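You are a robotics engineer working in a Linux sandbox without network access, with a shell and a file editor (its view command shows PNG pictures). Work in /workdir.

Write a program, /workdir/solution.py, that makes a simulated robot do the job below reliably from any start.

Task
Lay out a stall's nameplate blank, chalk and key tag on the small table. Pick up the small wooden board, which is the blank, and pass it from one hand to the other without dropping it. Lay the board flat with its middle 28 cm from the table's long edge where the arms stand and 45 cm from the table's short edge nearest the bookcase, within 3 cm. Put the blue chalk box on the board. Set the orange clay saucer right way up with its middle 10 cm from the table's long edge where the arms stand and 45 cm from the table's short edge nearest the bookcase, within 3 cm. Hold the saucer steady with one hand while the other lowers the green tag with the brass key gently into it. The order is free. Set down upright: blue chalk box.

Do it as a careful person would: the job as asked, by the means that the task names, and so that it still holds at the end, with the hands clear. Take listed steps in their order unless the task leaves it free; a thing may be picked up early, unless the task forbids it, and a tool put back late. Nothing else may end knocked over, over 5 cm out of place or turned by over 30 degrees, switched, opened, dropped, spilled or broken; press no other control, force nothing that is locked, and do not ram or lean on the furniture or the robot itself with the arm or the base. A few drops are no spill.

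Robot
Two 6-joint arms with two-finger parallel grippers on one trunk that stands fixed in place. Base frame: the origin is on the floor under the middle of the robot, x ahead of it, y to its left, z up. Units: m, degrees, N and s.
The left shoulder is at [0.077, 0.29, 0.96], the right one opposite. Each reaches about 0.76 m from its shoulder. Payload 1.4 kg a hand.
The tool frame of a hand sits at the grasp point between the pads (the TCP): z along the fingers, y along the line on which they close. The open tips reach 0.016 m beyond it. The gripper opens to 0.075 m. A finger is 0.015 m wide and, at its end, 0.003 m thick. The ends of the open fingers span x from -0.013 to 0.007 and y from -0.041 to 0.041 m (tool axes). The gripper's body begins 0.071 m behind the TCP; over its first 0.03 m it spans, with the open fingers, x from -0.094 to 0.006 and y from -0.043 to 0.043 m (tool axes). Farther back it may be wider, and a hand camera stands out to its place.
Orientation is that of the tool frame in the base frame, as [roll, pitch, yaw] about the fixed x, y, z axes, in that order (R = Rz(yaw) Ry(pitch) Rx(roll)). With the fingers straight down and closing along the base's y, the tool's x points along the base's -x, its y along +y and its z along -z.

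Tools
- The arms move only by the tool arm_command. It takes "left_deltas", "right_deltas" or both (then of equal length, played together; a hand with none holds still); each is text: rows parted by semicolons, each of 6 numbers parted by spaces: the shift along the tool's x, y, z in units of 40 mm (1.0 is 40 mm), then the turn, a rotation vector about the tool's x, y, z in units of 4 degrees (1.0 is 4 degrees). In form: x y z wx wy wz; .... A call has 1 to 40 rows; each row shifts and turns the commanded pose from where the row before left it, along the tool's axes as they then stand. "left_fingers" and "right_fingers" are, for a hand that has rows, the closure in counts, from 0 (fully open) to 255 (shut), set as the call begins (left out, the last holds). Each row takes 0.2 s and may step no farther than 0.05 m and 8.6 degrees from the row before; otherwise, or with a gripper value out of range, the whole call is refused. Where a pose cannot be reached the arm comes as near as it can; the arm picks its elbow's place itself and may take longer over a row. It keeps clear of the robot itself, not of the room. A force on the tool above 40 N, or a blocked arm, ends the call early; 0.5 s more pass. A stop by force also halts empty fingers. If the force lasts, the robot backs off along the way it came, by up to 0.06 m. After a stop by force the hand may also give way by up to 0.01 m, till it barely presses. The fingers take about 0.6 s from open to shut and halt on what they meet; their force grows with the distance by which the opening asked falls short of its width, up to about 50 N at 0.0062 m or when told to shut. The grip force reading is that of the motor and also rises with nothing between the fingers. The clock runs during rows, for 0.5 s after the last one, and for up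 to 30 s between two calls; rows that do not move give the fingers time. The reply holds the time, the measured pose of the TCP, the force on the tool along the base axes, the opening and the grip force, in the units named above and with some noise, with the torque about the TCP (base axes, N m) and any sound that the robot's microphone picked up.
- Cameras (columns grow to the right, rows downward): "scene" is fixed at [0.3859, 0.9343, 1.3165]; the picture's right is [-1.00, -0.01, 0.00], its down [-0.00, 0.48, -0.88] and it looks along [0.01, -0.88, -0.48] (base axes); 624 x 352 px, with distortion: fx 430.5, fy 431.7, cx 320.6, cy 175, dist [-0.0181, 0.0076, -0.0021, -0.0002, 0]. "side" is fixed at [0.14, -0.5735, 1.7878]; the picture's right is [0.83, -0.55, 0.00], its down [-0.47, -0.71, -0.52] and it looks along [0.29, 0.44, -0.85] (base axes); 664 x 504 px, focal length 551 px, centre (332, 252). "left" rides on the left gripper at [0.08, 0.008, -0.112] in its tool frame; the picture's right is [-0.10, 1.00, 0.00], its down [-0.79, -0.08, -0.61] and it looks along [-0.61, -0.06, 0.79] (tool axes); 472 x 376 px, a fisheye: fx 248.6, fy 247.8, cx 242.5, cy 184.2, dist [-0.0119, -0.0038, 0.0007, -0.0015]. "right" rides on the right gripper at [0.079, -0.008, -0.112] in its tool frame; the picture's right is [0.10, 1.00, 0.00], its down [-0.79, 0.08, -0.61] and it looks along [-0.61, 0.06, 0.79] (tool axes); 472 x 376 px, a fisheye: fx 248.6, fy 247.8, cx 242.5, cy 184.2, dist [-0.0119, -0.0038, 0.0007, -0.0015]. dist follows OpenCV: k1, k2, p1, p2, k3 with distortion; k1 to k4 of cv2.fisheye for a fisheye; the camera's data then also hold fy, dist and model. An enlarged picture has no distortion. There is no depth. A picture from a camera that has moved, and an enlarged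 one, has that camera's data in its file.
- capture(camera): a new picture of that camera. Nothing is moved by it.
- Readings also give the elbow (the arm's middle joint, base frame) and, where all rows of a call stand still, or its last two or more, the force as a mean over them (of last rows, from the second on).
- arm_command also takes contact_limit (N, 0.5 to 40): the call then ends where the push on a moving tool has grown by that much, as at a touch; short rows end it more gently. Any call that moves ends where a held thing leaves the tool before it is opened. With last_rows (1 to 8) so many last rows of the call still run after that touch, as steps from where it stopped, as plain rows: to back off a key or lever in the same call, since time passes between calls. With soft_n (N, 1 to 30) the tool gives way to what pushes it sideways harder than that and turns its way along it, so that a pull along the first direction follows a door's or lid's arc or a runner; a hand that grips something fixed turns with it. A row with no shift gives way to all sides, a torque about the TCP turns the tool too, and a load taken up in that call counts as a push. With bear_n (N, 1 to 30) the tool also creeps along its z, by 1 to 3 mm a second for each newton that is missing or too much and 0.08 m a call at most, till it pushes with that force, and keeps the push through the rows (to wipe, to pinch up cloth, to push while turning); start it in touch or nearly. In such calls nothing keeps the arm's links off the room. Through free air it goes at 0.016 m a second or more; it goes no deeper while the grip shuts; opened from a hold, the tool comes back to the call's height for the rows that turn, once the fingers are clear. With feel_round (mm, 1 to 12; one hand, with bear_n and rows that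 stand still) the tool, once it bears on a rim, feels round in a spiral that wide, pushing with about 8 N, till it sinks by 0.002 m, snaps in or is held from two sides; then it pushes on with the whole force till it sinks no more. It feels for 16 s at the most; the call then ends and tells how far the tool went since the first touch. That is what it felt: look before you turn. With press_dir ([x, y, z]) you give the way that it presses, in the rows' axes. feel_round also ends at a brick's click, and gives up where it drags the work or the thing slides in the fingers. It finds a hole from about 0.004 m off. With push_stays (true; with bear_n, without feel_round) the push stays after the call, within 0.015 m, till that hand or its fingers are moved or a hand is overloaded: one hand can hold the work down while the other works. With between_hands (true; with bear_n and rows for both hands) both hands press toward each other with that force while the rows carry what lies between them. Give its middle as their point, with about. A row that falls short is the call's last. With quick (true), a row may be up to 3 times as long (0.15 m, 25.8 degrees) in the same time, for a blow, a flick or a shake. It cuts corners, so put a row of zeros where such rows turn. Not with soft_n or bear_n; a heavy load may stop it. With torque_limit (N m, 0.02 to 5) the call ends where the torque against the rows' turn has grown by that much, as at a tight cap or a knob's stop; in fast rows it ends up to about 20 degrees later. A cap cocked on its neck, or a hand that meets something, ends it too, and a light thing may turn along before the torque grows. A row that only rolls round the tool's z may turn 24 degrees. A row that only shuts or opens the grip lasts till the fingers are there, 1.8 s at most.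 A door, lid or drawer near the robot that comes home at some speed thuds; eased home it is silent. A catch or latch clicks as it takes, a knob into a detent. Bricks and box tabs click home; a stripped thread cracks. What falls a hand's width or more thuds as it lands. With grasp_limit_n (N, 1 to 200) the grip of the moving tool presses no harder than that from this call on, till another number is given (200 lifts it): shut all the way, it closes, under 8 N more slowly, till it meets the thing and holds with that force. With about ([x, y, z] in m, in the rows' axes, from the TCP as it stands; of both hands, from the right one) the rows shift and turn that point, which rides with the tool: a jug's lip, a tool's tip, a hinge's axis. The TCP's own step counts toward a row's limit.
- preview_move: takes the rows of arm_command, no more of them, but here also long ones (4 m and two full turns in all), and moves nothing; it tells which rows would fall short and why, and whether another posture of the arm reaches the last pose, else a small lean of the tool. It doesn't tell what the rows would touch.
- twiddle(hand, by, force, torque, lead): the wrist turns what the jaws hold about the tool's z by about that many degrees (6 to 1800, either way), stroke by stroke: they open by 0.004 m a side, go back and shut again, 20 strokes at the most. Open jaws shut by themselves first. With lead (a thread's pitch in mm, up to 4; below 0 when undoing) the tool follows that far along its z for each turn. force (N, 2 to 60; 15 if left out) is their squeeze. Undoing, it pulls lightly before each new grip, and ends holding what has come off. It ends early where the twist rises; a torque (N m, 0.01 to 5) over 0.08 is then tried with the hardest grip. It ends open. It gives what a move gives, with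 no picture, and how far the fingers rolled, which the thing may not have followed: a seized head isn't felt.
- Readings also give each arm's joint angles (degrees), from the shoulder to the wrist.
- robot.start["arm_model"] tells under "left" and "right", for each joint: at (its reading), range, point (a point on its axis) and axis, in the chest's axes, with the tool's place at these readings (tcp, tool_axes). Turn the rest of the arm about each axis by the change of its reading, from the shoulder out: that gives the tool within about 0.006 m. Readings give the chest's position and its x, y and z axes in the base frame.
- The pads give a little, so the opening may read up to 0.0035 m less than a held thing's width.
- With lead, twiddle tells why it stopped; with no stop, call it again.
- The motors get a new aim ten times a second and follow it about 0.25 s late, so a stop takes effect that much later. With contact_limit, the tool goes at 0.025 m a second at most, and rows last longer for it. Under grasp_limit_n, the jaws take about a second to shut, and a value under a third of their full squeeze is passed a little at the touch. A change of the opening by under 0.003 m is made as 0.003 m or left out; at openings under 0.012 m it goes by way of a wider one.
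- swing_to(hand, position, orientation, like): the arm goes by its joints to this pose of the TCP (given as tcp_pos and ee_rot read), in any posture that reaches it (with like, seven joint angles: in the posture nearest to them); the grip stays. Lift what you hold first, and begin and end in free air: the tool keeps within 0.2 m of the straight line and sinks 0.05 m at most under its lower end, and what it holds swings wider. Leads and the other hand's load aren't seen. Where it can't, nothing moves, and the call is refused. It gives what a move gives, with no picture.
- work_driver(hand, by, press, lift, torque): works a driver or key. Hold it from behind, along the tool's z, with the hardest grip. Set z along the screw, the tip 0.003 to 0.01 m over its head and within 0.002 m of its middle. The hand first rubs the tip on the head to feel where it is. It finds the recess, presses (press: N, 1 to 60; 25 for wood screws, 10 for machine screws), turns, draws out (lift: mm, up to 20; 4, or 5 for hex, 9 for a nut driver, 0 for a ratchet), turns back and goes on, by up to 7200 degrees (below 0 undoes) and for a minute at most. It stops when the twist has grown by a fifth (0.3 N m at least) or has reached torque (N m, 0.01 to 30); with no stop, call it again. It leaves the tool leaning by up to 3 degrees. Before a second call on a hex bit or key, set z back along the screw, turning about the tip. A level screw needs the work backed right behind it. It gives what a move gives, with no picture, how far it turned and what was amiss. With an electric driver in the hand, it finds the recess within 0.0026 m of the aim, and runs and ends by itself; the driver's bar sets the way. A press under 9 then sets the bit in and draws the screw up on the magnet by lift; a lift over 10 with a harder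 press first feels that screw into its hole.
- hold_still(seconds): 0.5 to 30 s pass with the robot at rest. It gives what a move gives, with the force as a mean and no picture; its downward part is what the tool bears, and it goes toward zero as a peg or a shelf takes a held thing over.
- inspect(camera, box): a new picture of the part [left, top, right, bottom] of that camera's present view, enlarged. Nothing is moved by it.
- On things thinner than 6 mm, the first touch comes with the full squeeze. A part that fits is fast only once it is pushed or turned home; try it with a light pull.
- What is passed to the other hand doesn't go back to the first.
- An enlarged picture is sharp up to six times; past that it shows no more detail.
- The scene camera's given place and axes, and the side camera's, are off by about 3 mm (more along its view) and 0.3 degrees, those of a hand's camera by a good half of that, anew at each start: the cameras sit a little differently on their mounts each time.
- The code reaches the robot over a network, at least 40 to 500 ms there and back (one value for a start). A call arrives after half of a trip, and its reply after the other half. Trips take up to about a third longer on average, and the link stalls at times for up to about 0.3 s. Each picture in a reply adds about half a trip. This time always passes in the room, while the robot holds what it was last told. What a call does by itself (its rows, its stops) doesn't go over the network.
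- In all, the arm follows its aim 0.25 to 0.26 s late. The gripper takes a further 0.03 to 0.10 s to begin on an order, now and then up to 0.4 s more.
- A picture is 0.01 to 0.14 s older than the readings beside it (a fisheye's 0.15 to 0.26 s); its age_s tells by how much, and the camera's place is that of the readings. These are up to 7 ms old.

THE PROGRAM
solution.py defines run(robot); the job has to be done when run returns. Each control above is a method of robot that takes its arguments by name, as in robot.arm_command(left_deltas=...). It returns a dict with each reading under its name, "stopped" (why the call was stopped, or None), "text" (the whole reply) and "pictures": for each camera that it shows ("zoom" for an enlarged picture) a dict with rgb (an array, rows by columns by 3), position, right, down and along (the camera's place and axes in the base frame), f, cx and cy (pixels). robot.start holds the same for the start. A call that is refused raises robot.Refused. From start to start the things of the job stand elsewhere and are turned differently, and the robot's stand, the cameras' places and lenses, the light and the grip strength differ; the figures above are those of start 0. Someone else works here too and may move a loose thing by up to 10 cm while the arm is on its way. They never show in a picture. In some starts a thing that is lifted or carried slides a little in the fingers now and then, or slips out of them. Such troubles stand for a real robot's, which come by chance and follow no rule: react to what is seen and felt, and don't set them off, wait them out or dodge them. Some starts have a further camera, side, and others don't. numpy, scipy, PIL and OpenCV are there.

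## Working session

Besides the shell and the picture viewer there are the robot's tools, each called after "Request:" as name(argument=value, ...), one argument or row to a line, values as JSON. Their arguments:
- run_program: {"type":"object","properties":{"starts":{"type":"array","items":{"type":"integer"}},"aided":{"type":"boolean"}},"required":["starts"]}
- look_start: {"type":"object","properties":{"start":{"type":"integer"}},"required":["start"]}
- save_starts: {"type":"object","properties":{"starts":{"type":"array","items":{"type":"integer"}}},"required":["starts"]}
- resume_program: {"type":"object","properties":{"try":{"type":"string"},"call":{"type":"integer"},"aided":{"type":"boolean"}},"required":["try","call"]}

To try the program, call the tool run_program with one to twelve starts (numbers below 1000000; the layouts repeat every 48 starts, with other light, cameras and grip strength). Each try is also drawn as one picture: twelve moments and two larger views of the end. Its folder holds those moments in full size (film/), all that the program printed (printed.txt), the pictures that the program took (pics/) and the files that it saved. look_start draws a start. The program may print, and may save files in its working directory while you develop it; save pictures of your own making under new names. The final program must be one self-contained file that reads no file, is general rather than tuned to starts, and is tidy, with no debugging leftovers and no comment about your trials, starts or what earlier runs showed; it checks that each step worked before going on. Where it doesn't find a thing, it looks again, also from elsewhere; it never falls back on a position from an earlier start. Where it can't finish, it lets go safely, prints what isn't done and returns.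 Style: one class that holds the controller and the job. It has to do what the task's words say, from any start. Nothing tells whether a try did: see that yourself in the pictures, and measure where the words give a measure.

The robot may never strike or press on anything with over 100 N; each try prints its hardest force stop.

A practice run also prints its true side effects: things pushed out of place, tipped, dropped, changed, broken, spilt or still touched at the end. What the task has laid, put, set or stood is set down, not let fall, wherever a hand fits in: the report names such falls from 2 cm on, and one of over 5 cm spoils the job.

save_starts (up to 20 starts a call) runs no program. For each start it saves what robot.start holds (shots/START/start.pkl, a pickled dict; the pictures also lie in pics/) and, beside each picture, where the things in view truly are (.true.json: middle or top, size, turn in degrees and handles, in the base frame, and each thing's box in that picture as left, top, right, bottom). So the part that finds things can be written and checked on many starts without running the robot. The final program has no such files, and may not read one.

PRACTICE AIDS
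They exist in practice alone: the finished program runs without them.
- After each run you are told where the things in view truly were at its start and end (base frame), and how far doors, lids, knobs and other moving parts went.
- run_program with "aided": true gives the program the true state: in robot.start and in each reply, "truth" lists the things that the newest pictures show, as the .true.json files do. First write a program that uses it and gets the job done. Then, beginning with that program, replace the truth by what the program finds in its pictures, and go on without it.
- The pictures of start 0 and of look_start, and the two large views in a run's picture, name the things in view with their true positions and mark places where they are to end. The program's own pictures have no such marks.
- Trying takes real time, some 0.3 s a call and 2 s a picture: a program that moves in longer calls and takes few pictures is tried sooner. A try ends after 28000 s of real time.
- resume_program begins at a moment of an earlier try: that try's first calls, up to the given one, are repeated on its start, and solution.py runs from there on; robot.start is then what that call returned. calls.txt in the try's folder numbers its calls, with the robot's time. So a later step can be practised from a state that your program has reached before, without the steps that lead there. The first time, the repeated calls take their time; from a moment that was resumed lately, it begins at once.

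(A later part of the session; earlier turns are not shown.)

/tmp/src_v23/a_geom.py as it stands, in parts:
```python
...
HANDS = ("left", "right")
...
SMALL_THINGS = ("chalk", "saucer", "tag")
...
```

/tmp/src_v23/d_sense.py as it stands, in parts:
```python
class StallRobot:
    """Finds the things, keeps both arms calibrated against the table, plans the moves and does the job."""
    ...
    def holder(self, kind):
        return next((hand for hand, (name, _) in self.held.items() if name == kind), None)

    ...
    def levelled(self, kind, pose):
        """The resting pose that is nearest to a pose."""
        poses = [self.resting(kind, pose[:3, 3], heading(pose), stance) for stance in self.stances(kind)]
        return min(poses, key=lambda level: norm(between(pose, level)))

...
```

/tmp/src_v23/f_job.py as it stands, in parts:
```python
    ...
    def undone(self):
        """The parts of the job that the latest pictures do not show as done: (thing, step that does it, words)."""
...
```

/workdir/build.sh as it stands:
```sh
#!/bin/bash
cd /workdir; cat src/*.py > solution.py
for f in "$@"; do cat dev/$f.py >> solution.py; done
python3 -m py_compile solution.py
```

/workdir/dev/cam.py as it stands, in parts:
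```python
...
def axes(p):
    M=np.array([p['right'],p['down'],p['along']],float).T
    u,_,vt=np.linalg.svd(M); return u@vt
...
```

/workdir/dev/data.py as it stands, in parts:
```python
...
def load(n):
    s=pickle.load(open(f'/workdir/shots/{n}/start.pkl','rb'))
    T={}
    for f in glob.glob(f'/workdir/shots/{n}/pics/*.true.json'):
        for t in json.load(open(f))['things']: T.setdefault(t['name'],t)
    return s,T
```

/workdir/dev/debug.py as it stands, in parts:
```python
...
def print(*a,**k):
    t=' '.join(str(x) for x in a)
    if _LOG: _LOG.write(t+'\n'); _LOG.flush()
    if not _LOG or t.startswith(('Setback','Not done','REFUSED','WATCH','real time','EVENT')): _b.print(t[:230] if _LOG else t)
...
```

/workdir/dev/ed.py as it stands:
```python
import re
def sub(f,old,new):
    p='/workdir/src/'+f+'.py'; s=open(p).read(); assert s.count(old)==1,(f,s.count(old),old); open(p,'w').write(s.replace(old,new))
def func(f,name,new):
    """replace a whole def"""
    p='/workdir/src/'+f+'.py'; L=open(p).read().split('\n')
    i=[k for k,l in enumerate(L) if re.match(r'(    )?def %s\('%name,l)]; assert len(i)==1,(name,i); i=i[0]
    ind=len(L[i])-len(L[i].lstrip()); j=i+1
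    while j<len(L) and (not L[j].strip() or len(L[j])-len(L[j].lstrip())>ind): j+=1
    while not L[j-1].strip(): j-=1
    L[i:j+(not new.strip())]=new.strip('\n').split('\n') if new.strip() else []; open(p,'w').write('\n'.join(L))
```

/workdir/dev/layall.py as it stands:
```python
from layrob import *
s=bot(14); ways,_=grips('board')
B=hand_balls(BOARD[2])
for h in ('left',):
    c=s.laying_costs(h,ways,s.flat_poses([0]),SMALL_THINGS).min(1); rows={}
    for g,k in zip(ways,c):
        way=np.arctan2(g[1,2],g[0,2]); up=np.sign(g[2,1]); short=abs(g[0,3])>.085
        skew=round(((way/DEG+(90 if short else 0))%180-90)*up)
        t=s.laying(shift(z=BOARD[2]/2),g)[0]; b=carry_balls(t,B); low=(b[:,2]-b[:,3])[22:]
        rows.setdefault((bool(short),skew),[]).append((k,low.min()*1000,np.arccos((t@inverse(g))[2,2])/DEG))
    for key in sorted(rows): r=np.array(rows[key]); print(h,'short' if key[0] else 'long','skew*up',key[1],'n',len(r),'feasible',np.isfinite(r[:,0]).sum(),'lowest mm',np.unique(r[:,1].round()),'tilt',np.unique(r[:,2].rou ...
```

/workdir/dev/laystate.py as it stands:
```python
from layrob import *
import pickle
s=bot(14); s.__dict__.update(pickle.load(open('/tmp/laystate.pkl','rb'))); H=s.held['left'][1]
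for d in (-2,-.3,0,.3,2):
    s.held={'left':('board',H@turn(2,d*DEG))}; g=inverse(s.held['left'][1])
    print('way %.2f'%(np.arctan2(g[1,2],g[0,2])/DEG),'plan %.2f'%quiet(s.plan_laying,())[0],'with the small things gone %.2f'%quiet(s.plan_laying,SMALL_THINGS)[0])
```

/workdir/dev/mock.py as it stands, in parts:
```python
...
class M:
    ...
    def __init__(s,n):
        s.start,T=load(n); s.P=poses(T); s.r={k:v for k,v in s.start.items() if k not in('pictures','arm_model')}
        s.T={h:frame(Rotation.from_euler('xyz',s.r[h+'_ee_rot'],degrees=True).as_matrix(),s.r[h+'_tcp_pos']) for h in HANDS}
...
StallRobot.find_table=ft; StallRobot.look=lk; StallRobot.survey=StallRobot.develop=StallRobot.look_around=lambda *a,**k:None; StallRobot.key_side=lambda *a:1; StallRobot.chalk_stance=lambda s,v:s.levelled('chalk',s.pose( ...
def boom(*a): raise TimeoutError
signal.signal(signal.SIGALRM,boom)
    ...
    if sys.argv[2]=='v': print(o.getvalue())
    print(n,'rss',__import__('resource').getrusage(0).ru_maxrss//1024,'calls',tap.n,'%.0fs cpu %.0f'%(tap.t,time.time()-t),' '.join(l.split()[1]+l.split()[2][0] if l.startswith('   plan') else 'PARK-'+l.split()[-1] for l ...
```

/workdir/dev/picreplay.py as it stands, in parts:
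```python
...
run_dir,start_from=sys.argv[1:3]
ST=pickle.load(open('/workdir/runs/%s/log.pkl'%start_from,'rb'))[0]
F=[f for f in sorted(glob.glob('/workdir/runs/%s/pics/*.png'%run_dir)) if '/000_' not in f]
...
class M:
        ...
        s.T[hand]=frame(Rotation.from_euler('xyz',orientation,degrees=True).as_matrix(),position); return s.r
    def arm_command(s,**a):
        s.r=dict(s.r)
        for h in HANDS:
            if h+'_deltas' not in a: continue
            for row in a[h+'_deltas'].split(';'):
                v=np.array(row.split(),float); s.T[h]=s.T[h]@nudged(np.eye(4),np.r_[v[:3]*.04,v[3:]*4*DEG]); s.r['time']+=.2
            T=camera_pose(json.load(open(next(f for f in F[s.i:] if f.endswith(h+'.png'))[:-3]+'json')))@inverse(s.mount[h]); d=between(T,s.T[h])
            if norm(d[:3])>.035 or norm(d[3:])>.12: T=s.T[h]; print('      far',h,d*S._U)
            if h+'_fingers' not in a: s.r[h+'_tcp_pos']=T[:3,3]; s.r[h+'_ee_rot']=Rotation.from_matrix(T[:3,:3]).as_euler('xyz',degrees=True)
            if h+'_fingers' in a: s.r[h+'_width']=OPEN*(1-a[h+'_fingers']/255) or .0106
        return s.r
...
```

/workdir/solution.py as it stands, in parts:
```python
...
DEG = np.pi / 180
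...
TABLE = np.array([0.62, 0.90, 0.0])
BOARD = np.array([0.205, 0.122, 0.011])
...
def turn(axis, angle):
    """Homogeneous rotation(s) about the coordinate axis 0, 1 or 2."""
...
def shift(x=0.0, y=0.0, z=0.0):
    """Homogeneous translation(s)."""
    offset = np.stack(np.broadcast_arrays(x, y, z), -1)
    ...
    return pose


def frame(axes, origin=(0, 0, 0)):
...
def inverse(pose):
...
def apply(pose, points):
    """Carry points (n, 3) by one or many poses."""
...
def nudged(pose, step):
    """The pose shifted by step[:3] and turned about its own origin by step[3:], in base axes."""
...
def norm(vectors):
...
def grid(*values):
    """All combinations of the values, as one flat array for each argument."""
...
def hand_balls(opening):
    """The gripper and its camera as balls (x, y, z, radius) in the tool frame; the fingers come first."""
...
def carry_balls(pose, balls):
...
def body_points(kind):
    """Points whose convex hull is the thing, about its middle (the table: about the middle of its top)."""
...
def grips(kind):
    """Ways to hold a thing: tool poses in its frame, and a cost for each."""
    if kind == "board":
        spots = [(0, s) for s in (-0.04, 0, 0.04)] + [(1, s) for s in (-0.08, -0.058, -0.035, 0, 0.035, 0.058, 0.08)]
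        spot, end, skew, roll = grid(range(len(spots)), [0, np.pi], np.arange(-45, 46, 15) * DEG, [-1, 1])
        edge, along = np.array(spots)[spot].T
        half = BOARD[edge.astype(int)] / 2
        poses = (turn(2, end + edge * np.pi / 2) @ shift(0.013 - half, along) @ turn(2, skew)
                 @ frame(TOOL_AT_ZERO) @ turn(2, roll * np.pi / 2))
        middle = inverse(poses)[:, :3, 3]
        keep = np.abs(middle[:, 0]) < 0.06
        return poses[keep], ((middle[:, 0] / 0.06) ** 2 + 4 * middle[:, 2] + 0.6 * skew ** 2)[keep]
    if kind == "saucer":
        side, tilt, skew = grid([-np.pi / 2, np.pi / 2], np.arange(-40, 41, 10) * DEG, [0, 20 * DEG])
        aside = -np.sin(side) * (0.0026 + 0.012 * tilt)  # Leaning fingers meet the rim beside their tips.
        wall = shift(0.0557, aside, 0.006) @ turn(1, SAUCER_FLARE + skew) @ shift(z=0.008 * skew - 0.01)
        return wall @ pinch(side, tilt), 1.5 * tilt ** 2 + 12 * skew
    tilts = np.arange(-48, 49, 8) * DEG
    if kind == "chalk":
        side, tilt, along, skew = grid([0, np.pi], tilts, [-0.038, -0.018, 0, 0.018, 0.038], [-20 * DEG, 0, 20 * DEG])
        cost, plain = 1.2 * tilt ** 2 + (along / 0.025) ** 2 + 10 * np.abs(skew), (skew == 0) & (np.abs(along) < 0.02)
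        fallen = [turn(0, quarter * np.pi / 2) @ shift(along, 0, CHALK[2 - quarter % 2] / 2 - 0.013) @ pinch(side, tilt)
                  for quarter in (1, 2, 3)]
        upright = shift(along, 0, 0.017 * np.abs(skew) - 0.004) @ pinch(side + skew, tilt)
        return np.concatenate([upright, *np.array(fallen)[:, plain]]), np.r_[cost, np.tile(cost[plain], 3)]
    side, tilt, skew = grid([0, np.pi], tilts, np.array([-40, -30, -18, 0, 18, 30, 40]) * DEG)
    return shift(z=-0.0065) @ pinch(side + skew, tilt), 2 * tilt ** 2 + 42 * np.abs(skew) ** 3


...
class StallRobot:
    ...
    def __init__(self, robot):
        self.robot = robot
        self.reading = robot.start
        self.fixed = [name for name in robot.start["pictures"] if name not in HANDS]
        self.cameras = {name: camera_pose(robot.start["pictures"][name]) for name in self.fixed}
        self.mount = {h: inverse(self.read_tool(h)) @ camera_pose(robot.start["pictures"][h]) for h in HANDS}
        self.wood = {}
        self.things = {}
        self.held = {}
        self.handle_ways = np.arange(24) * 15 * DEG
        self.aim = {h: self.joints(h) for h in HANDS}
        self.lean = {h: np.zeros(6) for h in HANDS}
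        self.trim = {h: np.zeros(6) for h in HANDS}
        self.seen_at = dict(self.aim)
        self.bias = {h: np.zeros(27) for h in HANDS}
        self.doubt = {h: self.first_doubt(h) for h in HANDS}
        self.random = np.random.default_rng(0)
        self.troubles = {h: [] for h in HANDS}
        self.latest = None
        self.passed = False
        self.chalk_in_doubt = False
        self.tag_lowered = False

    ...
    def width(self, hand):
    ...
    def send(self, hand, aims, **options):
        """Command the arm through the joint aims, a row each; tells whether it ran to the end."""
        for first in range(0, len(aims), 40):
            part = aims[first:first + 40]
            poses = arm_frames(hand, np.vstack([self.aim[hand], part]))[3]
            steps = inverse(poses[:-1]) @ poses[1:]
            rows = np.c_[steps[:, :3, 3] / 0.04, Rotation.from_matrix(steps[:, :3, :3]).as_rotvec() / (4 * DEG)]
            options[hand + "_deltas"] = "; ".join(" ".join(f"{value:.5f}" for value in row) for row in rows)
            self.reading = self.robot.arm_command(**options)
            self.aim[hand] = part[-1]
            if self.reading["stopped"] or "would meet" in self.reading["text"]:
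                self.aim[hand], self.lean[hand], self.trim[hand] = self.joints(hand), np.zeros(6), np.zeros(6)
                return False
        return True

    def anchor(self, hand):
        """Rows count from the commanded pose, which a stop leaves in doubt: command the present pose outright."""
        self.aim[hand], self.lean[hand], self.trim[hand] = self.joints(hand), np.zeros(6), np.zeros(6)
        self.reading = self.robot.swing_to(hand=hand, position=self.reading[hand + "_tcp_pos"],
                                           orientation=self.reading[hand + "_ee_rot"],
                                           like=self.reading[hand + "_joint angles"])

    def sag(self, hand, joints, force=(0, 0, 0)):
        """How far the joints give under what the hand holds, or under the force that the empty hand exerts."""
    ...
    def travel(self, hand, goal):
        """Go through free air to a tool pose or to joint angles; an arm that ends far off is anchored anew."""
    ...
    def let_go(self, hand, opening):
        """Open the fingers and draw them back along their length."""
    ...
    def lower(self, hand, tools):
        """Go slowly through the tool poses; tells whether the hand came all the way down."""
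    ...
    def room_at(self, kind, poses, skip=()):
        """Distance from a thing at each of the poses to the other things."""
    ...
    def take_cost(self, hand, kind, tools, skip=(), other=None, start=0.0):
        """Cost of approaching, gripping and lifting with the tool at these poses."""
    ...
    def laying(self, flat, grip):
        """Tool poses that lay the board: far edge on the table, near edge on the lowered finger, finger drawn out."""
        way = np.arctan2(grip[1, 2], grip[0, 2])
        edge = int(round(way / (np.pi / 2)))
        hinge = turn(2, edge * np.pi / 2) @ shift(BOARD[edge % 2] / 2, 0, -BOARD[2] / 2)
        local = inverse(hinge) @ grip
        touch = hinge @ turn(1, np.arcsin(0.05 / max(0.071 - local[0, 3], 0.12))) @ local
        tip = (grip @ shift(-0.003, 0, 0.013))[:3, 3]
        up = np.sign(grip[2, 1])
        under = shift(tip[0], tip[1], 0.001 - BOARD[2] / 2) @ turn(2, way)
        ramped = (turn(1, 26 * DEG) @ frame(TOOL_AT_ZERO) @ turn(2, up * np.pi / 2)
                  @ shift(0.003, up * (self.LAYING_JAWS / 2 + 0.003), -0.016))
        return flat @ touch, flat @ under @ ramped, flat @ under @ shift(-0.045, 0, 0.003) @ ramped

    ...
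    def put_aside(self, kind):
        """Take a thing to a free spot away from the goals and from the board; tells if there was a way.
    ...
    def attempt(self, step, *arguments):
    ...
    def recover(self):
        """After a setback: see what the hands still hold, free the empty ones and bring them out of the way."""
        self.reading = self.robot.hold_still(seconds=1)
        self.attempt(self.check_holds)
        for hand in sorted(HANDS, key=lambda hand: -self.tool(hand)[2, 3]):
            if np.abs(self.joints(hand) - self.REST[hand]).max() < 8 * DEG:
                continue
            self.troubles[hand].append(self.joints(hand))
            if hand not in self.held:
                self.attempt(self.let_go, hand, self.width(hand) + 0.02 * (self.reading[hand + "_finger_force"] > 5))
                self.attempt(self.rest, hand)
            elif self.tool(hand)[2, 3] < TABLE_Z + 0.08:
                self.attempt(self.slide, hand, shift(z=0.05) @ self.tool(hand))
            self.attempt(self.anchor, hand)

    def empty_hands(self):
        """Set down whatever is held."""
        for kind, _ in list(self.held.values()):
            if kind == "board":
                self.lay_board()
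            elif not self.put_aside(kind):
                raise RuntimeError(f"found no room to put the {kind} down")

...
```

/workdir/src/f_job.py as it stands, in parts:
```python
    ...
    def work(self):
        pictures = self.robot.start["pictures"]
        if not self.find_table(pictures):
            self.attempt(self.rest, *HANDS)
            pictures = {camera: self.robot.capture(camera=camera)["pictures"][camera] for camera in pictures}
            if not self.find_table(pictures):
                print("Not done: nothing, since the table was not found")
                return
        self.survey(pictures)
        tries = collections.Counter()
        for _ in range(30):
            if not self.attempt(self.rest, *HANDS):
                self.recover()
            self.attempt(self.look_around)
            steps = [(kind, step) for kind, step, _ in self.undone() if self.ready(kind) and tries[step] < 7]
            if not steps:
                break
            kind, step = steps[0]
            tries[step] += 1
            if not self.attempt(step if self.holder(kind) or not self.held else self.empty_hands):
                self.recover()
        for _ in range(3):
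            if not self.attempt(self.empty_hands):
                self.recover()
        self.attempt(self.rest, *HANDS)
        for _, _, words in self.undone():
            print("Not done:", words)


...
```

```bash
cd /workdir/dev && export OMP_NUM_THREADS=1 OPENBLAS_NUM_THREADS=1 && grep -ln "def laying(" ../src/*; grep -ln "def grips(" ../src/*; grep -ln "def recover(" ../src/*; grep -ln "def anchor(" ../src/*; grep -ln "self.troubles = " ../src/*; python3 - <<'EOF'
from ed import *
import glob,os
def where(t): 
    f=[os.path.basename(p)[:-3] for p in glob.glob('/workdir/src/*.py') if t in open(p).read()]; assert len(f)==1,(t,f); return f[0]
def rep(a,b): sub(where(a),a,b)
rep("        keep = np.abs(middle[:, 0]) < 0.06\n","        keep = (np.abs(middle[:, 0]) < 0.06) & (skew * roll < 40 * DEG)\n")
rep('''        way = np.arctan2(grip[1, 2], grip[0, 2])
        edge = int(round(way / (np.pi / 2)))
''','''        way, up = np.arctan2(grip[1, 2], grip[0, 2]), np.sign(grip[2, 1])
        edge = int(round((way + up * 7.5 * DEG) / (np.pi / 2)))  # The grips are askew by -45 to 30 degrees.
''')
rep('''        touch = hinge @ turn(1, np.arcsin(0.05 / max(0.071 - local[0, 3], 0.12))) @ local
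''','''        touches = hinge @ turn(1, np.arcsin(0.05 / max(0.071 - local[0, 3], 0.12)) + np.arange(20) * DEG) @ local
        body = carry_balls(touches, hand_balls(BOARD[2])[22:])
        touch = touches[np.argmax((body[..., 2] - body[..., 3]).min(-1) > 0.002)]
''')
rep('''        up = np.sign(grip[2, 1])
        under''','''        under''')
rep('''        self.latest = None
''','''        self.stopped = set()
        self.latest = None
''')
rep('''np.zeros(6), np.zeros(6)
                return False
''','''np.zeros(6), np.zeros(6)
                self.stopped.add(hand)
                return False
''')
rep('''like=self.reading[hand + "_joint angles"])
''','''like=self.reading[hand + "_joint angles"])
        self.stopped.discard(hand)
''')
rep('''            self.attempt(self.anchor, hand)
''','''            if hand in self.stopped or hand not in self.held:
                self.attempt(self.anchor, hand)
''')
func(where("def empty_hands"),'empty_hands','''
    def release(self, hand):
        """Last resort: bring what a hand holds down on a free part of the table, even at a slant, and let go."""
        (kind, in_tool), tool, around = self.held[hand], self.tool(hand), np.linspace(-0.2, 0.2, 9)
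        slanted = [nudged(tool, np.r_[0, 0, 0, np.cross(tool[:3, 2], [0, 0, -dip])]) for dip in np.arange(0, 0.7, 0.1)]
        tools = shift(*grid(around, around))[:, None] @ slanted
        points = apply(inverse(self.things["table"]) @ tools @ in_tool, body_points(kind))
        tools = shift(z=-points[..., 2].min(-1)) @ tools
        free = (np.abs(points[..., :2]) < TABLE[:2] / 2).all((-1, -2)) & (self.room_at(kind, tools @ in_tool) > 0.02)
        effort = 100 * np.ptp(points[..., 2], axis=-1) + 10 * norm(points.mean(-2)[..., :2])
        cost = self.take_cost(hand, kind, tools, start=np.where(free, effort, np.inf)).ravel()
        if np.isinf(cost.min()):
            raise RuntimeError(f"found no room to put the {kind} down")
        tool = tools.reshape(-1, 4, 4)[cost.argmin()]
        self.travel(hand, shift(z=self.HOVER[kind]) @ tool)
        self.lower(hand, shift(z=[0.01, -0.003]) @ tool)
        self.let_go(hand, self.width(hand) + 0.025)

    def empty_hands(self):
        """Set down whatever is held."""
        for hand, (kind, _) in list(self.held.items()):
            if kind == "board" or not self.put_aside(kind):
                self.release(hand)
''')
EOF
cd /workdir && ./build.sh && awk 'length>120' solution.py; ./build.sh debug && cd dev && timeout 100 python3 laystate.py && timeout 100 python3 layall.py
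```

```text
../src/f_job.py
../src/c_grips.py
../src/f_job.py
../src/e_move.py
../src/d_sense.py
way -133.02 plan 0.89 with the small things gone 0.89
way -134.72 plan 0.90 with the small things gone 0.90
way -135.02 plan 0.90 with the small things gone 0.90
way -135.32 plan 0.90 with the small things gone 0.90
way -137.02 plan 1.00 with the small things gone 0.93
left long skew*up -45 n 20 feasible 20 lowest mm [11.] tilt [16.]
left long skew*up -30 n 20 feasible 20 lowest mm [14.] tilt [16.]
left long skew*up -15 n 16 feasible 16 lowest mm [16.] tilt [16.]
left long skew*up 0 n 20 feasible 20 lowest mm [16.] tilt [16.]
left long skew*up 15 n 16 feasible 16 lowest mm [9.] tilt [16.]
left long skew*up 30 n 20 feasible 20 lowest mm [9.] tilt [19.]
left short skew*up -45 n 4 feasible 4 lowest mm [11.] tilt [11.]
left short skew*up -30 n 8 feasible 8 lowest mm [13.] tilt [11.]
left short skew*up -15 n 8 feasible 8 lowest mm [14.] tilt [11.]
left short skew*up 0 n 12 feasible 12 lowest mm [14.] tilt [11.]
left short skew*up 15 n 8 feasible 8 lowest mm [10.] tilt [11.]
left short skew*up 30 n 8 feasible 8 lowest mm [9.] tilt [12.]
```

```bash
cd /workdir/dev && export OMP_NUM_THREADS=1 OPENBLAS_NUM_THREADS=1 && python3 - <<'EOF'
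s=open('mock.py').read()
s=s.replace("s.start,T=load(n);","s.start,T=load(n%48); s.rng=np.random.default_rng(n);")
s=s.replace("def boom(*a)",'''def lk2(s,hand,target=None,*a,**k):
    s.latest={}; rng=s.robot.r.rng
    if target and s.holder(target):
        h=s.holder(target); big=1+3*(rng.random()<.15)
        s.held[h]=(target,nudged(np.eye(4),rng.normal(0,1,6)*[.0012*big,.001,.0008*big,.6*DEG,1.5*DEG*big,.6*DEG])@s.held[h][1])
    elif target in SMALL_THINGS and not getattr(s,'_moved',0) and not s.held and rng.random()<.2:
        for _ in range(30):
            a=rng.uniform(0,7); r=rng.uniform(.04,.1); P=shift(r*np.cos(a),r*np.sin(a))@s.things[target]@turn(2,rng.uniform(-1,1))
            if s.room_at(target,P[None])[0]>.02 and (np.abs((inverse(s.things['table'])@P)[:2,3])<[.27,.4]).all(): s.things[target]=P; s._moved=1; s._mv=target; break
    return True
def sv(s,*a,**k):
    if not hasattr(s,'_b'):
        s._b=1
        for h in HANDS: s.bias[h]=.8*s.robot.r.rng.multivariate_normal(np.zeros(27),s.doubt[h])
    for k in s.JAWS:
        if k in s.things and not s.holder(k): s.things[k]=s.levelled(k,shift(*s.robot.r.rng.normal(0,.001,2))@s.things[k])
StallRobot.look=lk2; StallRobot.look_around=sv
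if os.environ.get('NOLAY'): StallRobot.plan_laying=lambda s,k:(np.inf,)
def boom(*a)''')
s=s.replace("if l.startswith(('Setback','Not done','Crash'))}","if l.startswith(('Setback','Not done','Crash')) and 'where it was' not in l}")
s=s.replace("'rss',__import__('resource').getrusage(0).ru_maxrss//1024,","").replace("[:150]","[:int(os.environ.get('W',0))]")
open('mockn.py','w').write(s)
EOF
(W=120 NOLAY=1 timeout 280 python3 mockn.py "[14,0,9,21]" q > /tmp/m1.txt & W=120 timeout 280 python3 mockn.py "[14,21,36,26]" q > /tmp/m2.txt; wait); cat /tmp/m1.txt /tmp/m2.txt
```

```text
14 calls 238 446s cpu 32 2.42l 2.05l 2.31l 0.27l 0.27l 0.27l 0.27l 0.27l 0.27l 0.27l infs 0.05l infs 0.05l PARK-chalk 0.05l 4.57l 1.83l ['Not done: the board does not lie in its place', 'Not done: the chalk box does not stand on the board', 'Setback: found no way to move the board', 'Setback: the right hand did not get to the board']
0 calls 78 95s cpu 4 3.15l 1.36l 1.47l ['Not done: the board does not lie in its place', 'Not done: the chalk box does not stand on the board', 'Not done: the saucer does not stand in its place', 'Not done: the tag is not lowered into the saucer', 'Setback: found no room to put the board down', 'Setback: found no way to move the board', 'Setback: the right hand did not get to the board']
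9 calls 167 294s cpu 22 4.24r 2.18r 0.00l 0.00l 0.04l 0.01l 5.26l 2.67l ['Setback: found no way to move the board']
21 calls 197 361s cpu 29 4.38l 3.59l 0.29l 0.28r 0.28r 0.28r 0.28r 0.28r 0.28r 0.00l 4.03l 1.38l ['Not done: the board does not lie in its place', 'Not done: the chalk box does not stand on the board', 'Setback: found no way to move the board']
14 calls 170 316s cpu 33 2.42l 2.05l 2.31l 0.93r 0.23l 0.27l 0.00l 1.42l 0.76l ['Setback: the right hand did not get to the board']
21 calls 133 248s cpu 13 4.38l 3.59l 2.01r 0.27r 0.00l 0.00l 0.97l 0.74l 
36 calls 144 263s cpu 17 5.08l 3.51l 2.36r 0.25l 0.00l 0.00l 2.36l 0.70l 
26 calls 143 267s cpu 15 5.16l 3.67l 0.71r 0.09l 0.00l 0.00l 5.11l 2.44l 
```

```bash
cd /workdir/dev && export OMP_NUM_THREADS=1 OPENBLAS_NUM_THREADS=1 && python3 - <<'EOF'
from ed import *
func('f_job','release','''
    def release(self, hand):
        """Last resort: bring what a hand holds down on a free part of the table, even at a slant, and let go."""
        (kind, in_tool), axes = self.held[hand], self.tool(hand)[:3, :3]
        slants = [nudged(frame(axes), np.r_[0, 0, 0, np.cross(axes[:, 2], [0, 0, -0.1 * dip])]) for dip in range(7)]
        x, y, yaw = grid(np.linspace(-0.2, 0.2, 7), np.linspace(-0.35, 0.35, 11), np.arange(12) * 30 * DEG)
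        tools = ((shift(x, y) @ turn(2, yaw))[:, None] @ slants).reshape(-1, 4, 4)
        points = apply(tools @ in_tool, body_points(kind))
        tools = self.things["table"] @ shift(z=-points[..., 2].min(1)) @ tools
        free = (np.abs(points[..., :2]) < TABLE[:2] / 2).all((1, 2)) & (self.room_at(kind, tools @ in_tool) > 0.02)
        effort = 100 * np.ptp(points[..., 2], axis=1) + 10 * norm(points.mean(1)[:, :2])
        cost = self.take_cost(hand, kind, tools, start=np.where(free, effort, np.inf))
        if np.isinf(cost.min()):
            raise RuntimeError(f"found no room to put the {kind} down")
        self.travel(hand, shift(z=self.HOVER[kind]) @ tools[cost.argmin()])
        self.lower(hand, shift(z=[0.01, -0.003]) @ tools[cost.argmin()])
        self.let_go(hand, self.width(hand) + 0.025)
''')
s=open('mockn.py').read()
s=s.replace("def boom(*a)","StallRobot.DEAD_BAND=np.zeros(6); StallRobot.STIFFNESS=np.full(6,1e6)\ndef boom(*a)")
open('mockn.py','w').write(s)
EOF
cd .. && ./build.sh && awk 'length>120' solution.py; ./build.sh debug; cd dev; (W=90 NOLAY=1 timeout 280 python3 mockn.py "[14,0,9,21]" q > /tmp/m1.txt & W=90 NOLAY=1 timeout 280 python3 mockn.py "[15,36,26,4]" q > /tmp/m2.txt; wait); cat /tmp/m1.txt /tmp/m2.txt
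```

```text
14 calls 123 285s cpu 44 2.42l 2.05l 2.31l infs 0.12l 0.12l infs 0.12l PARK-tag 0.97l 0.21l infs 0.00l 0.00l infs P ['Setback: found no way to move the board', 'Setback: the right hand did not get to the board']
0 calls 94 207s cpu 12 3.15l 1.36l 1.45l 0.59l 0.00l 0.98l 0.51l ['Setback: found no way to move the board', 'Setback: the right hand did not get to the board']
9 calls 95 218s cpu 24 4.24r 2.18r 0.00l 0.00l 0.04l 0.01l 5.66l 2.33l ['Setback: found no way to move the board']
21 calls 94 207s cpu 20 4.38l 3.59l 0.27r 0.30r 0.38r 0.00l 0.97l 0.77l ['Setback: found no way to move the board']
15 calls 96 215s cpu 33 4.58l 2.33l 0.00l 0.20l 0.15l 0.00l 3.89l 5.57l ['Setback: found no way to move the board']
36 calls 95 214s cpu 20 5.08l 3.51l 1.49l 0.29l 0.29l 0.00l 2.49l 0.32l ['Setback: found no way to move the board']
26 calls 95 213s cpu 23 5.16l 3.67l 0.27l 0.09l 0.36l 0.00l 9.99l infs ['Setback: found no way to move the board']
4 calls 94 207s cpu 29 3.05l 2.43l 1.06r 0.01r 0.10r 0.13l 6.97l 1.62l ['Setback: found no way to move the board']
```

```bash
cd /workdir/dev && export OMP_NUM_THREADS=1 OPENBLAS_NUM_THREADS=1 && (timeout 1700 python3 mockn.py "range(48,120)" q > /tmp/m1.txt 2>&1 & timeout 1700 python3 mockn.py "range(120,192)" q > /tmp/m2.txt 2>&1; wait); cat /tmp/m1.txt /tmp/m2.txt | wc -l; cat /tmp/m1.txt /tmp/m2.txt | grep "\[" | cut -c1-330
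```

```text
Still running in the background as job /tmp/bash_jobs.1000/c72296468ee4 (pid 17551).
```

```bash
cat /tmp/bash_jobs.1000/c72296468ee4/stdout
```

```text
144
118 calls 85 206s cpu 22  ["Setback: a short move is out of the right arm's reach"]
134 calls 85 204s cpu 19  ["Setback: a short move is out of the right arm's reach"]
139 calls 96 232s cpu 14  ['Setback: the right hand did not get to the board']
141 calls 100 235s cpu 19  ['Setback: the right hand did not get to the board']
162 calls 76 195s cpu 20  ["Setback: a short move is out of the left arm's reach"]
166 calls 84 201s cpu 15  ["Setback: a pose is out of the right arm's reach"]
175 calls 93 222s cpu 39  ['Setback: the right hand did not get to the board']
186 calls 104 254s cpu 37  ["Setback: a short move is out of the left arm's reach", 'Setback: the right hand did not get to the board']
```

```bash
cd /workdir && rm -rf /tmp/src_v24 && cp -r src /tmp/src_v24 && cat > dev/forced.py <<'EOF'
# development only: force the 45 degree receiving grip (side table at y=0.05) or the last-resort release (others)
_lc=StallRobot.laying_costs; _pl=StallRobot.plan_laying
def _skewmode(s): return s.things['table'][1,3]>0.025
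def _lc2(s,hand,ways,flats,skip):
    c=_lc(s,hand,ways,flats,skip)
    if len(ways)>1 and _skewmode(s): c[np.abs(np.abs(ways[:,0,2])-.7071)>.01]+=3
    return c
StallRobot.laying_costs=_lc2
StallRobot.plan_laying=lambda s,k:_pl(s,k) if _skewmode(s) else (np.inf,)
_u0=StallRobot.undone; StallRobot.undone=lambda s:[u for u in _u0(s) if u[0]=='board']
_lb=StallRobot.lay_board
def _lb2(s):
    g=inverse(s.held[s.holder('board')][1])
    if _skewmode(s): print('EVENT way %.1f'%(np.arctan2(g[1,2],g[0,2])/DEG),g[:3,3]*1000)
    return _lb(s)
StallRobot.lay_board=_lb2
EOF
./build.sh debug forced && cd dev && export OMP_NUM_THREADS=1 OPENBLAS_NUM_THREADS=1 && timeout 200 python3 mockn.py "[14,17,24,12,23]" v | grep "EVENT\|calls" | cut -c1-200
```

```text
EVENT way 41.7 [-87.9 -41.2  -1.3]
14 calls 38 96s cpu 12  ['Setback: the left hand did not get to the board']
EVENT way -44.2 [ 1.6 50.2 -0.4]
17 calls 26 70s cpu 10  
EVENT way -46.6 [-0.5 46.4  0.6]
24 calls 26 73s cpu 20  
12 calls 32 66s cpu 11  ['Not done: the board does not lie in its place', 'Setback: found no way to move the board']
23 calls 32 68s cpu 4  ['Not done: the board does not lie in its place', 'Setback: found no way to move the board']
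```

Request:
run_program(
  starts=[2174,2177,2172,2183],
  aided=true,
)

```text
start 2174: the program ran to its end; ended at 141 s after 101 calls; force stops 0; side effects: none; picture: runs/028_start2174/film.png
truly, at the start (base frame, m): small wooden board middle [0.61, -0.11, 0.84], turned -180.0 degrees; side table top top [0.57, 0.05, 0.74], turned 90.0 degrees; blue chalk box middle [0.336, 0.007, 0.758], turned -126.0 degrees; clay saucer middle [0.71, 0.242, 0.754], turned -103.0 degrees; green key fob middle [0.442, 0.173, 0.748], turned 164.0 degrees; brass key middle [0.497, 0.171, 0.742], turned to 1.1 degrees (shut -125.0, open 45.0)
truly, at the end (base frame, m): small wooden board middle [0.547, 0.049, 0.745], turned 108.0 degrees; side table top top [0.57, 0.05, 0.74], turned 90.0 degrees; blue chalk box middle [0.336, 0.007, 0.758], turned -126.0 degrees; clay saucer middle [0.71, 0.242, 0.754], turned -103.0 degrees; green key fob middle [0.341, 0.371, 0.748], turned -132.0 degrees; key ring middle [0.366, 0.399, 0.743], turned to 1.9 degrees (shut -100.0, open 100.0); brass key middle [0.387, 0.4, 0.742], turned to -88.2 degrees (shut -125.0, open 45.0)
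truly, parts that move: brass key turns from -125 (shut) to 45 (open) degrees: 1.1 at the start, -113.8 to 1.4 on the way, -88.2 at the end; key ring turns from -100 (shut) to 100 (open) degrees: 1.9 at the start, -100 to 1.9 on the way, 1.9 at the end
EVENT way 134.9 [ 57.  -47.5   1.5]
EVENT #89 {'right hand out of reach, approached as far as the arm can': "row 1 (row 1: the arm can't take that pose from this posture; short by 0.0 m and 4.0 degrees)"}
real time 237 cpu 26

start 2177: the program ran to its end; ended at 98 s after 75 calls; force stops 0; side effects: none; picture: runs/028_start2177/film.png
truly, at the start (base frame, m): small wooden board middle [0.598, -0.11, 0.84], turned -180.0 degrees; side table top top [0.52, 0.05, 0.74], turned 90.0 degrees; blue chalk box middle [0.453, -0.162, 0.758], turned 147.0 degrees; clay saucer middle [0.604, 0.32, 0.754], turned 8.0 degrees; green key fob middle [0.361, 0.263, 0.748], turned 28.0 degrees; key ring middle [0.328, 0.245, 0.743], turned to 1.9 degrees (shut -100.0, open 100.0); brass key middle [0.321, 0.226, 0.742], turned to 1.1 degrees (shut -125.0, open 45.0)
truly, at the end (base frame, m): small wooden board middle [0.49, 0.044, 0.745], turned 65.0 degrees; side table top top [0.52, 0.05, 0.74], turned 90.0 degrees; blue chalk box middle [0.453, -0.162, 0.758], turned 147.0 degrees; clay saucer middle [0.604, 0.32, 0.754], turned 8.0 degrees; green key fob middle [0.361, 0.263, 0.748], turned 28.0 degrees; key ring middle [0.328, 0.245, 0.743], turned to 1.9 degrees (shut -100.0, open 100.0); brass key middle [0.321, 0.226, 0.742], turned to 1.1 degrees (shut -125.0, open 45.0)
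truly, parts that move: key ring turns from -100 (shut) to 100 (open) degrees: 1.9 at the start, 1.9 to 1.9 on the way, 1.9 at the end; brass key turns from -125 (shut) to 45 (open) degrees: 1.1 at the start, 1.1 to 1.1 on the way, 1.1 at the end
EVENT way -45.1 [-0.6 46.7 -0.8]
real time 173 cpu 21

start 2172: the program ran to its end; ended at 108 s after 90 calls; force stops 0; side effects: none; picture: runs/028_start2172/film.png
truly, at the start (base frame, m): small wooden board middle [0.608, -0.16, 0.84], turned -180.0 degrees; side table top top [0.52, 0.0, 0.74], turned 90.0 degrees; blue chalk box middle [0.346, -0.117, 0.758], turned 105.0 degrees; clay saucer middle [0.676, 0.093, 0.754], turned -97.0 degrees; green key fob middle [0.448, 0.266, 0.748], turned -113.0 degrees; key ring middle [0.462, 0.302, 0.743], turned to 1.9 degrees (shut -100.0, open 100.0); brass key middle [0.456, 0.321, 0.742], turned to 1.1 degrees (shut -125.0, open 45.0); mug middle [0.608, -0.178, 0.787], turned -90.0 degrees
truly, at the end (base frame, m): small wooden board middle [0.478, -0.005, 0.745], turned 89.0 degrees; side table top top [0.52, 0.0, 0.74], turned 90.0 degrees; blue chalk box middle [0.346, -0.117, 0.758], turned 105.0 degrees; clay saucer middle [0.676, 0.093, 0.754], turned -97.0 degrees; green key fob middle [0.448, 0.266, 0.748], turned -113.0 degrees; brass key middle [0.456, 0.321, 0.742], turned to 1.1 degrees (shut -125.0, open 45.0); key ring middle [0.462, 0.302, 0.743], turned to 1.9 degrees (shut -100.0, open 100.0)
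truly, parts that move: key ring turns from -100 (shut) to 100 (open) degrees: 1.9 at the start, 1.9 to 1.9 on the way, 1.9 at the end; brass key turns from -125 (shut) to 45 (open) degrees: 1.1 at the start, 1.1 to 1.1 on the way, 1.1 at the end
Setback: found no way to move the board
Setback: found no way to move the board
Setback: found no way to move the board
Setback: found no way to move the board
Setback: found no way to move the board
Setback: found no way to move the board
Setback: found no way to move the board
Not done: the board does not lie in its place
real time 200 cpu 22

start 2183: the program ran to its end; ended at 150 s after 91 calls; force stops 0; side effects: none; picture: runs/028_start2183/film.png
truly, at the start (base frame, m): small wooden board middle [0.592, -0.21, 0.84], turned -180.0 degrees; side table top top [0.52, -0.05, 0.74], turned 90.0 degrees; blue chalk box middle [0.443, -0.313, 0.758], turned 60.0 degrees; clay saucer middle [0.694, -0.015, 0.754], turned 167.0 degrees; green key fob middle [0.366, 0.201, 0.748], turned 178.0 degrees; key ring middle [0.404, 0.2, 0.743], turned to 1.9 degrees (shut -100.0, open 100.0); brass key middle [0.42, 0.213, 0.742], turned to 1.1 degrees (shut -125.0, open 45.0); mug middle [0.592, -0.228, 0.787], turned -90.0 degrees
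truly, at the end (base frame, m): small wooden board middle [0.48, -0.072, 0.745], turned 61.0 degrees; side table top top [0.52, -0.05, 0.74], turned 90.0 degrees; blue chalk box middle [0.443, -0.313, 0.758], turned 60.0 degrees; clay saucer middle [0.694, -0.015, 0.754], turned 167.0 degrees; green key fob middle [0.366, 0.201, 0.748], turned 178.0 degrees; key ring middle [0.404, 0.2, 0.743], turned to 1.9 degrees (shut -100.0, open 100.0); brass key middle [0.42, 0.213, 0.742], turned to 1.1 degrees (shut -125.0, open 45.0); mug middle [0.592, -0.228, 0.787], turned -90.0 degrees
truly, parts that move: key ring turns from -100 (shut) to 100 (open) degrees: 1.9 at the start, 1.9 to 1.9 on the way, 1.9 at the end; brass key turns from -125 (shut) to 45 (open) degrees: 1.1 at the start, 1.1 to 1.1 on the way, 1.1 at the end
Setback: found no way to move the board
Setback: found no way to move the board
Setback: found no way to move the board
Setback: found no way to move the board
Setback: found no way to move the board
Setback: found no way to move the board
Setback: found no way to move the board
Not done: the board does not lie in its place
real time 237 cpu 17
```

```bash
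cd /workdir/dev && export OMP_NUM_THREADS=1 OPENBLAS_NUM_THREADS=1 && python3 - <<'EOF'
from ed import *
sub('f_job','''        self.attempt(self.rest, *HANDS)
        for _, _, words''','''        self.attempt(self.rest, *HANDS)
        if self.undone():
            self.attempt(self.survey)
        for _, _, words''')
import pickle
for d,n in (('028_start2174',89),('027_start2174',88)):
    S,L=pickle.load(open('/workdir/runs/%s/log.pkl'%d,'rb'))
    for i in range(n-6,n+4):
        k,a,o=L[i]
        if k=='arm_command': print(d,i+1,[q for q in a],len(a.get('right_deltas','').split(';')),o['right_joint angles'],o['right_force'],o['stopped'])
EOF
```

```text
028_start2174 86 ['right_deltas'] 5 [26.1, 62.4, 0.0, 118.0, -74.1, 57.7, -86.7] [-1.0, -1.2, 2.0] None
028_start2174 87 ['right_deltas'] 2 [26.1, 62.6, 0.0, 117.5, -74.3, 57.4, -87.1] [-0.5, -0.1, -0.5] None
028_start2174 88 ['right_deltas'] 5 [26.2, 64.9, 0.0, 116.4, -76.0, 57.4, -87.1] [-2.6, -0.3, 1.2] None
028_start2174 89 ['right_fingers', 'right_deltas'] 2 [26.2, 64.7, 0.0, 116.5, -75.7, 57.4, -87.2] [-0.7, -0.5, 0.0] None
028_start2174 90 ['right_deltas'] 13 [28.6, 53.9, 0.0, 115.5, -44.2, 63.9, -105.2] [-3.8, -2.8, -0.2] None
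028_start2174 91 ['right_deltas'] 8 [25.1, 49.4, 0.0, 125.5, -47.7, 61.2, -107.6] [1.5, 1.8, -2.7] None
028_start2174 92 ['right_deltas'] 6 [25.0, 40.9, 0.0, 126.5, -40.9, 61.0, -107.7] [1.6, 1.1, -3.8] None
028_start2174 93 ['right_deltas'] 24 [-10.2, -6.1, 0.0, 94.2, 81.2, 93.6, -23.9] [0.3, 0.2, -3.1] None
027_start2174 86 ['right_deltas'] 5 [35.2, 62.2, 0.0, 114.0, -67.8, 96.1, 95.4] [-2.2, -1.4, 1.2] None
027_start2174 87 ['right_deltas'] 5 [35.3, 64.1, 0.0, 112.9, -69.1, 96.1, 95.4] [-1.7, -1.0, 1.7] None
027_start2174 88 ['right_fingers', 'right_deltas'] 2 [35.2, 64.0, 0.0, 112.9, -68.7, 96.1, 95.1] [-0.4, -0.3, -0.1] None
027_start2174 89 ['right_deltas'] 10 [35.7, 55.5, 0.0, 110.3, -43.0, 97.2, 91.7] [-2.0, -2.6, 0.2] None
027_start2174 90 ['right_deltas'] 9 [36.2, 50.1, 0.0, 122.4, -49.5, 97.4, 91.7] [2.1, 0.8, -3.7] None
027_start2174 91 ['right_deltas'] 6 [36.2, 41.9, 0.0, 123.5, -42.8, 97.3, 91.8] [1.8, 1.0, -4.3] None
027_start2174 92 ['right_deltas'] 21 [-8.6, -6.5, 0.0, 93.0, 82.3, 94.8, -22.2] [-0.8, 0.7, -1.0] None
```

View /workdir/runs/028_start2183/film.png

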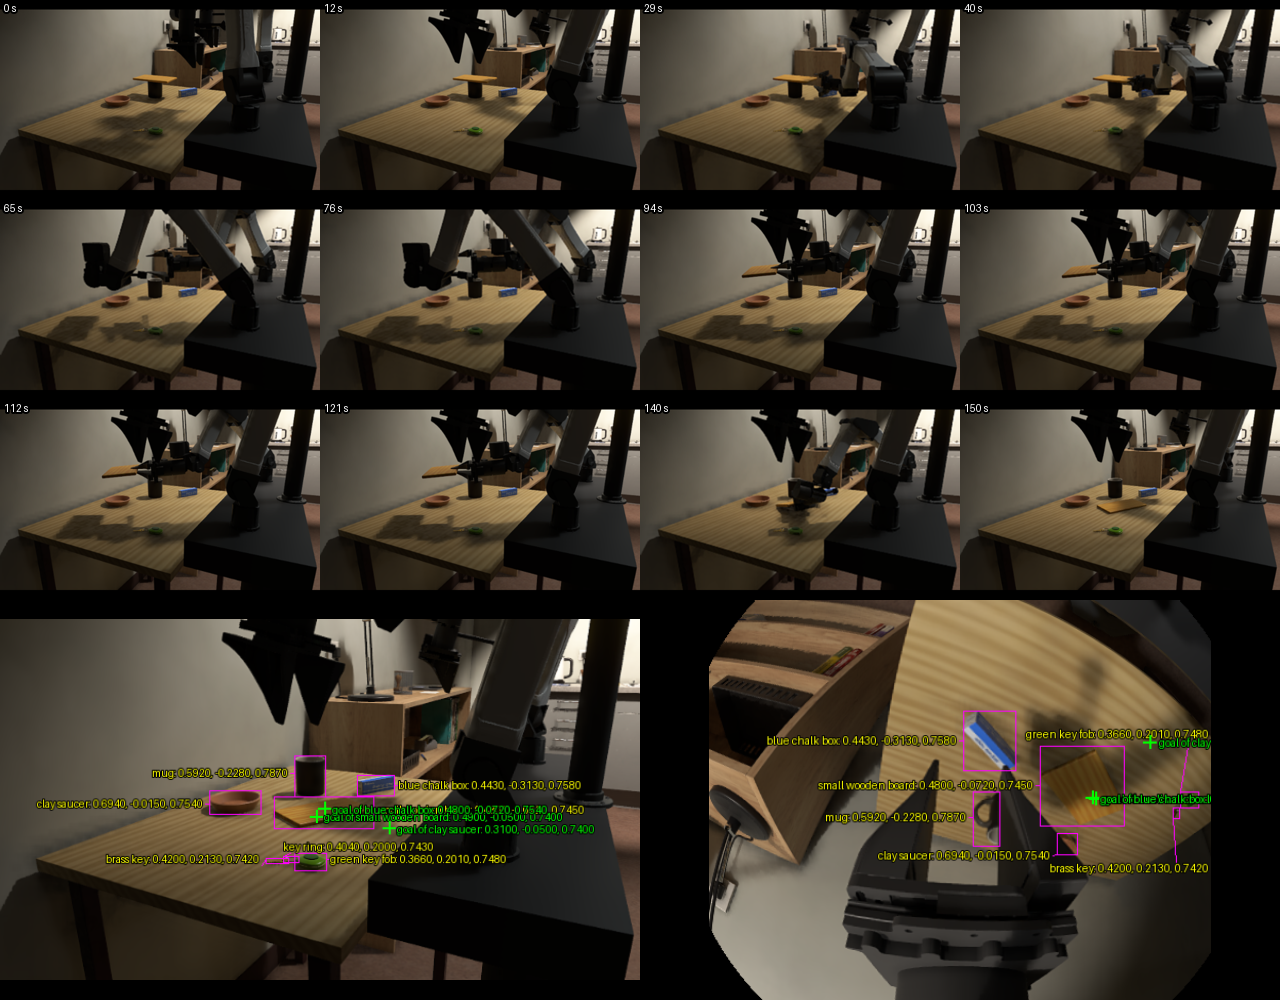

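```bash
cd /workdir && export OMP_NUM_THREADS=1 OPENBLAS_NUM_THREADS=1 && ./build.sh debug && (cd dev && timeout 200 python3 mockn.py "[30,33]" q) && ./build.sh && awk 'length>120' solution.py | wc -l && grep -c "development\|_Tap\|pickle\|imwrite" solution.py; tail -4 solution.py; md5sum solution.py; rm -rf /tmp/src_v25; cp -r src /tmp/src_v25; cp solution.py /tmp/solution_029.py
```

```text
30 calls 83 199s cpu 22  
33 calls 82 192s cpu 17  
0
0


def run(robot):
    StallRobot(robot).work()
e932d0a4c1df0838ce04539b81e9da24  solution.py
```

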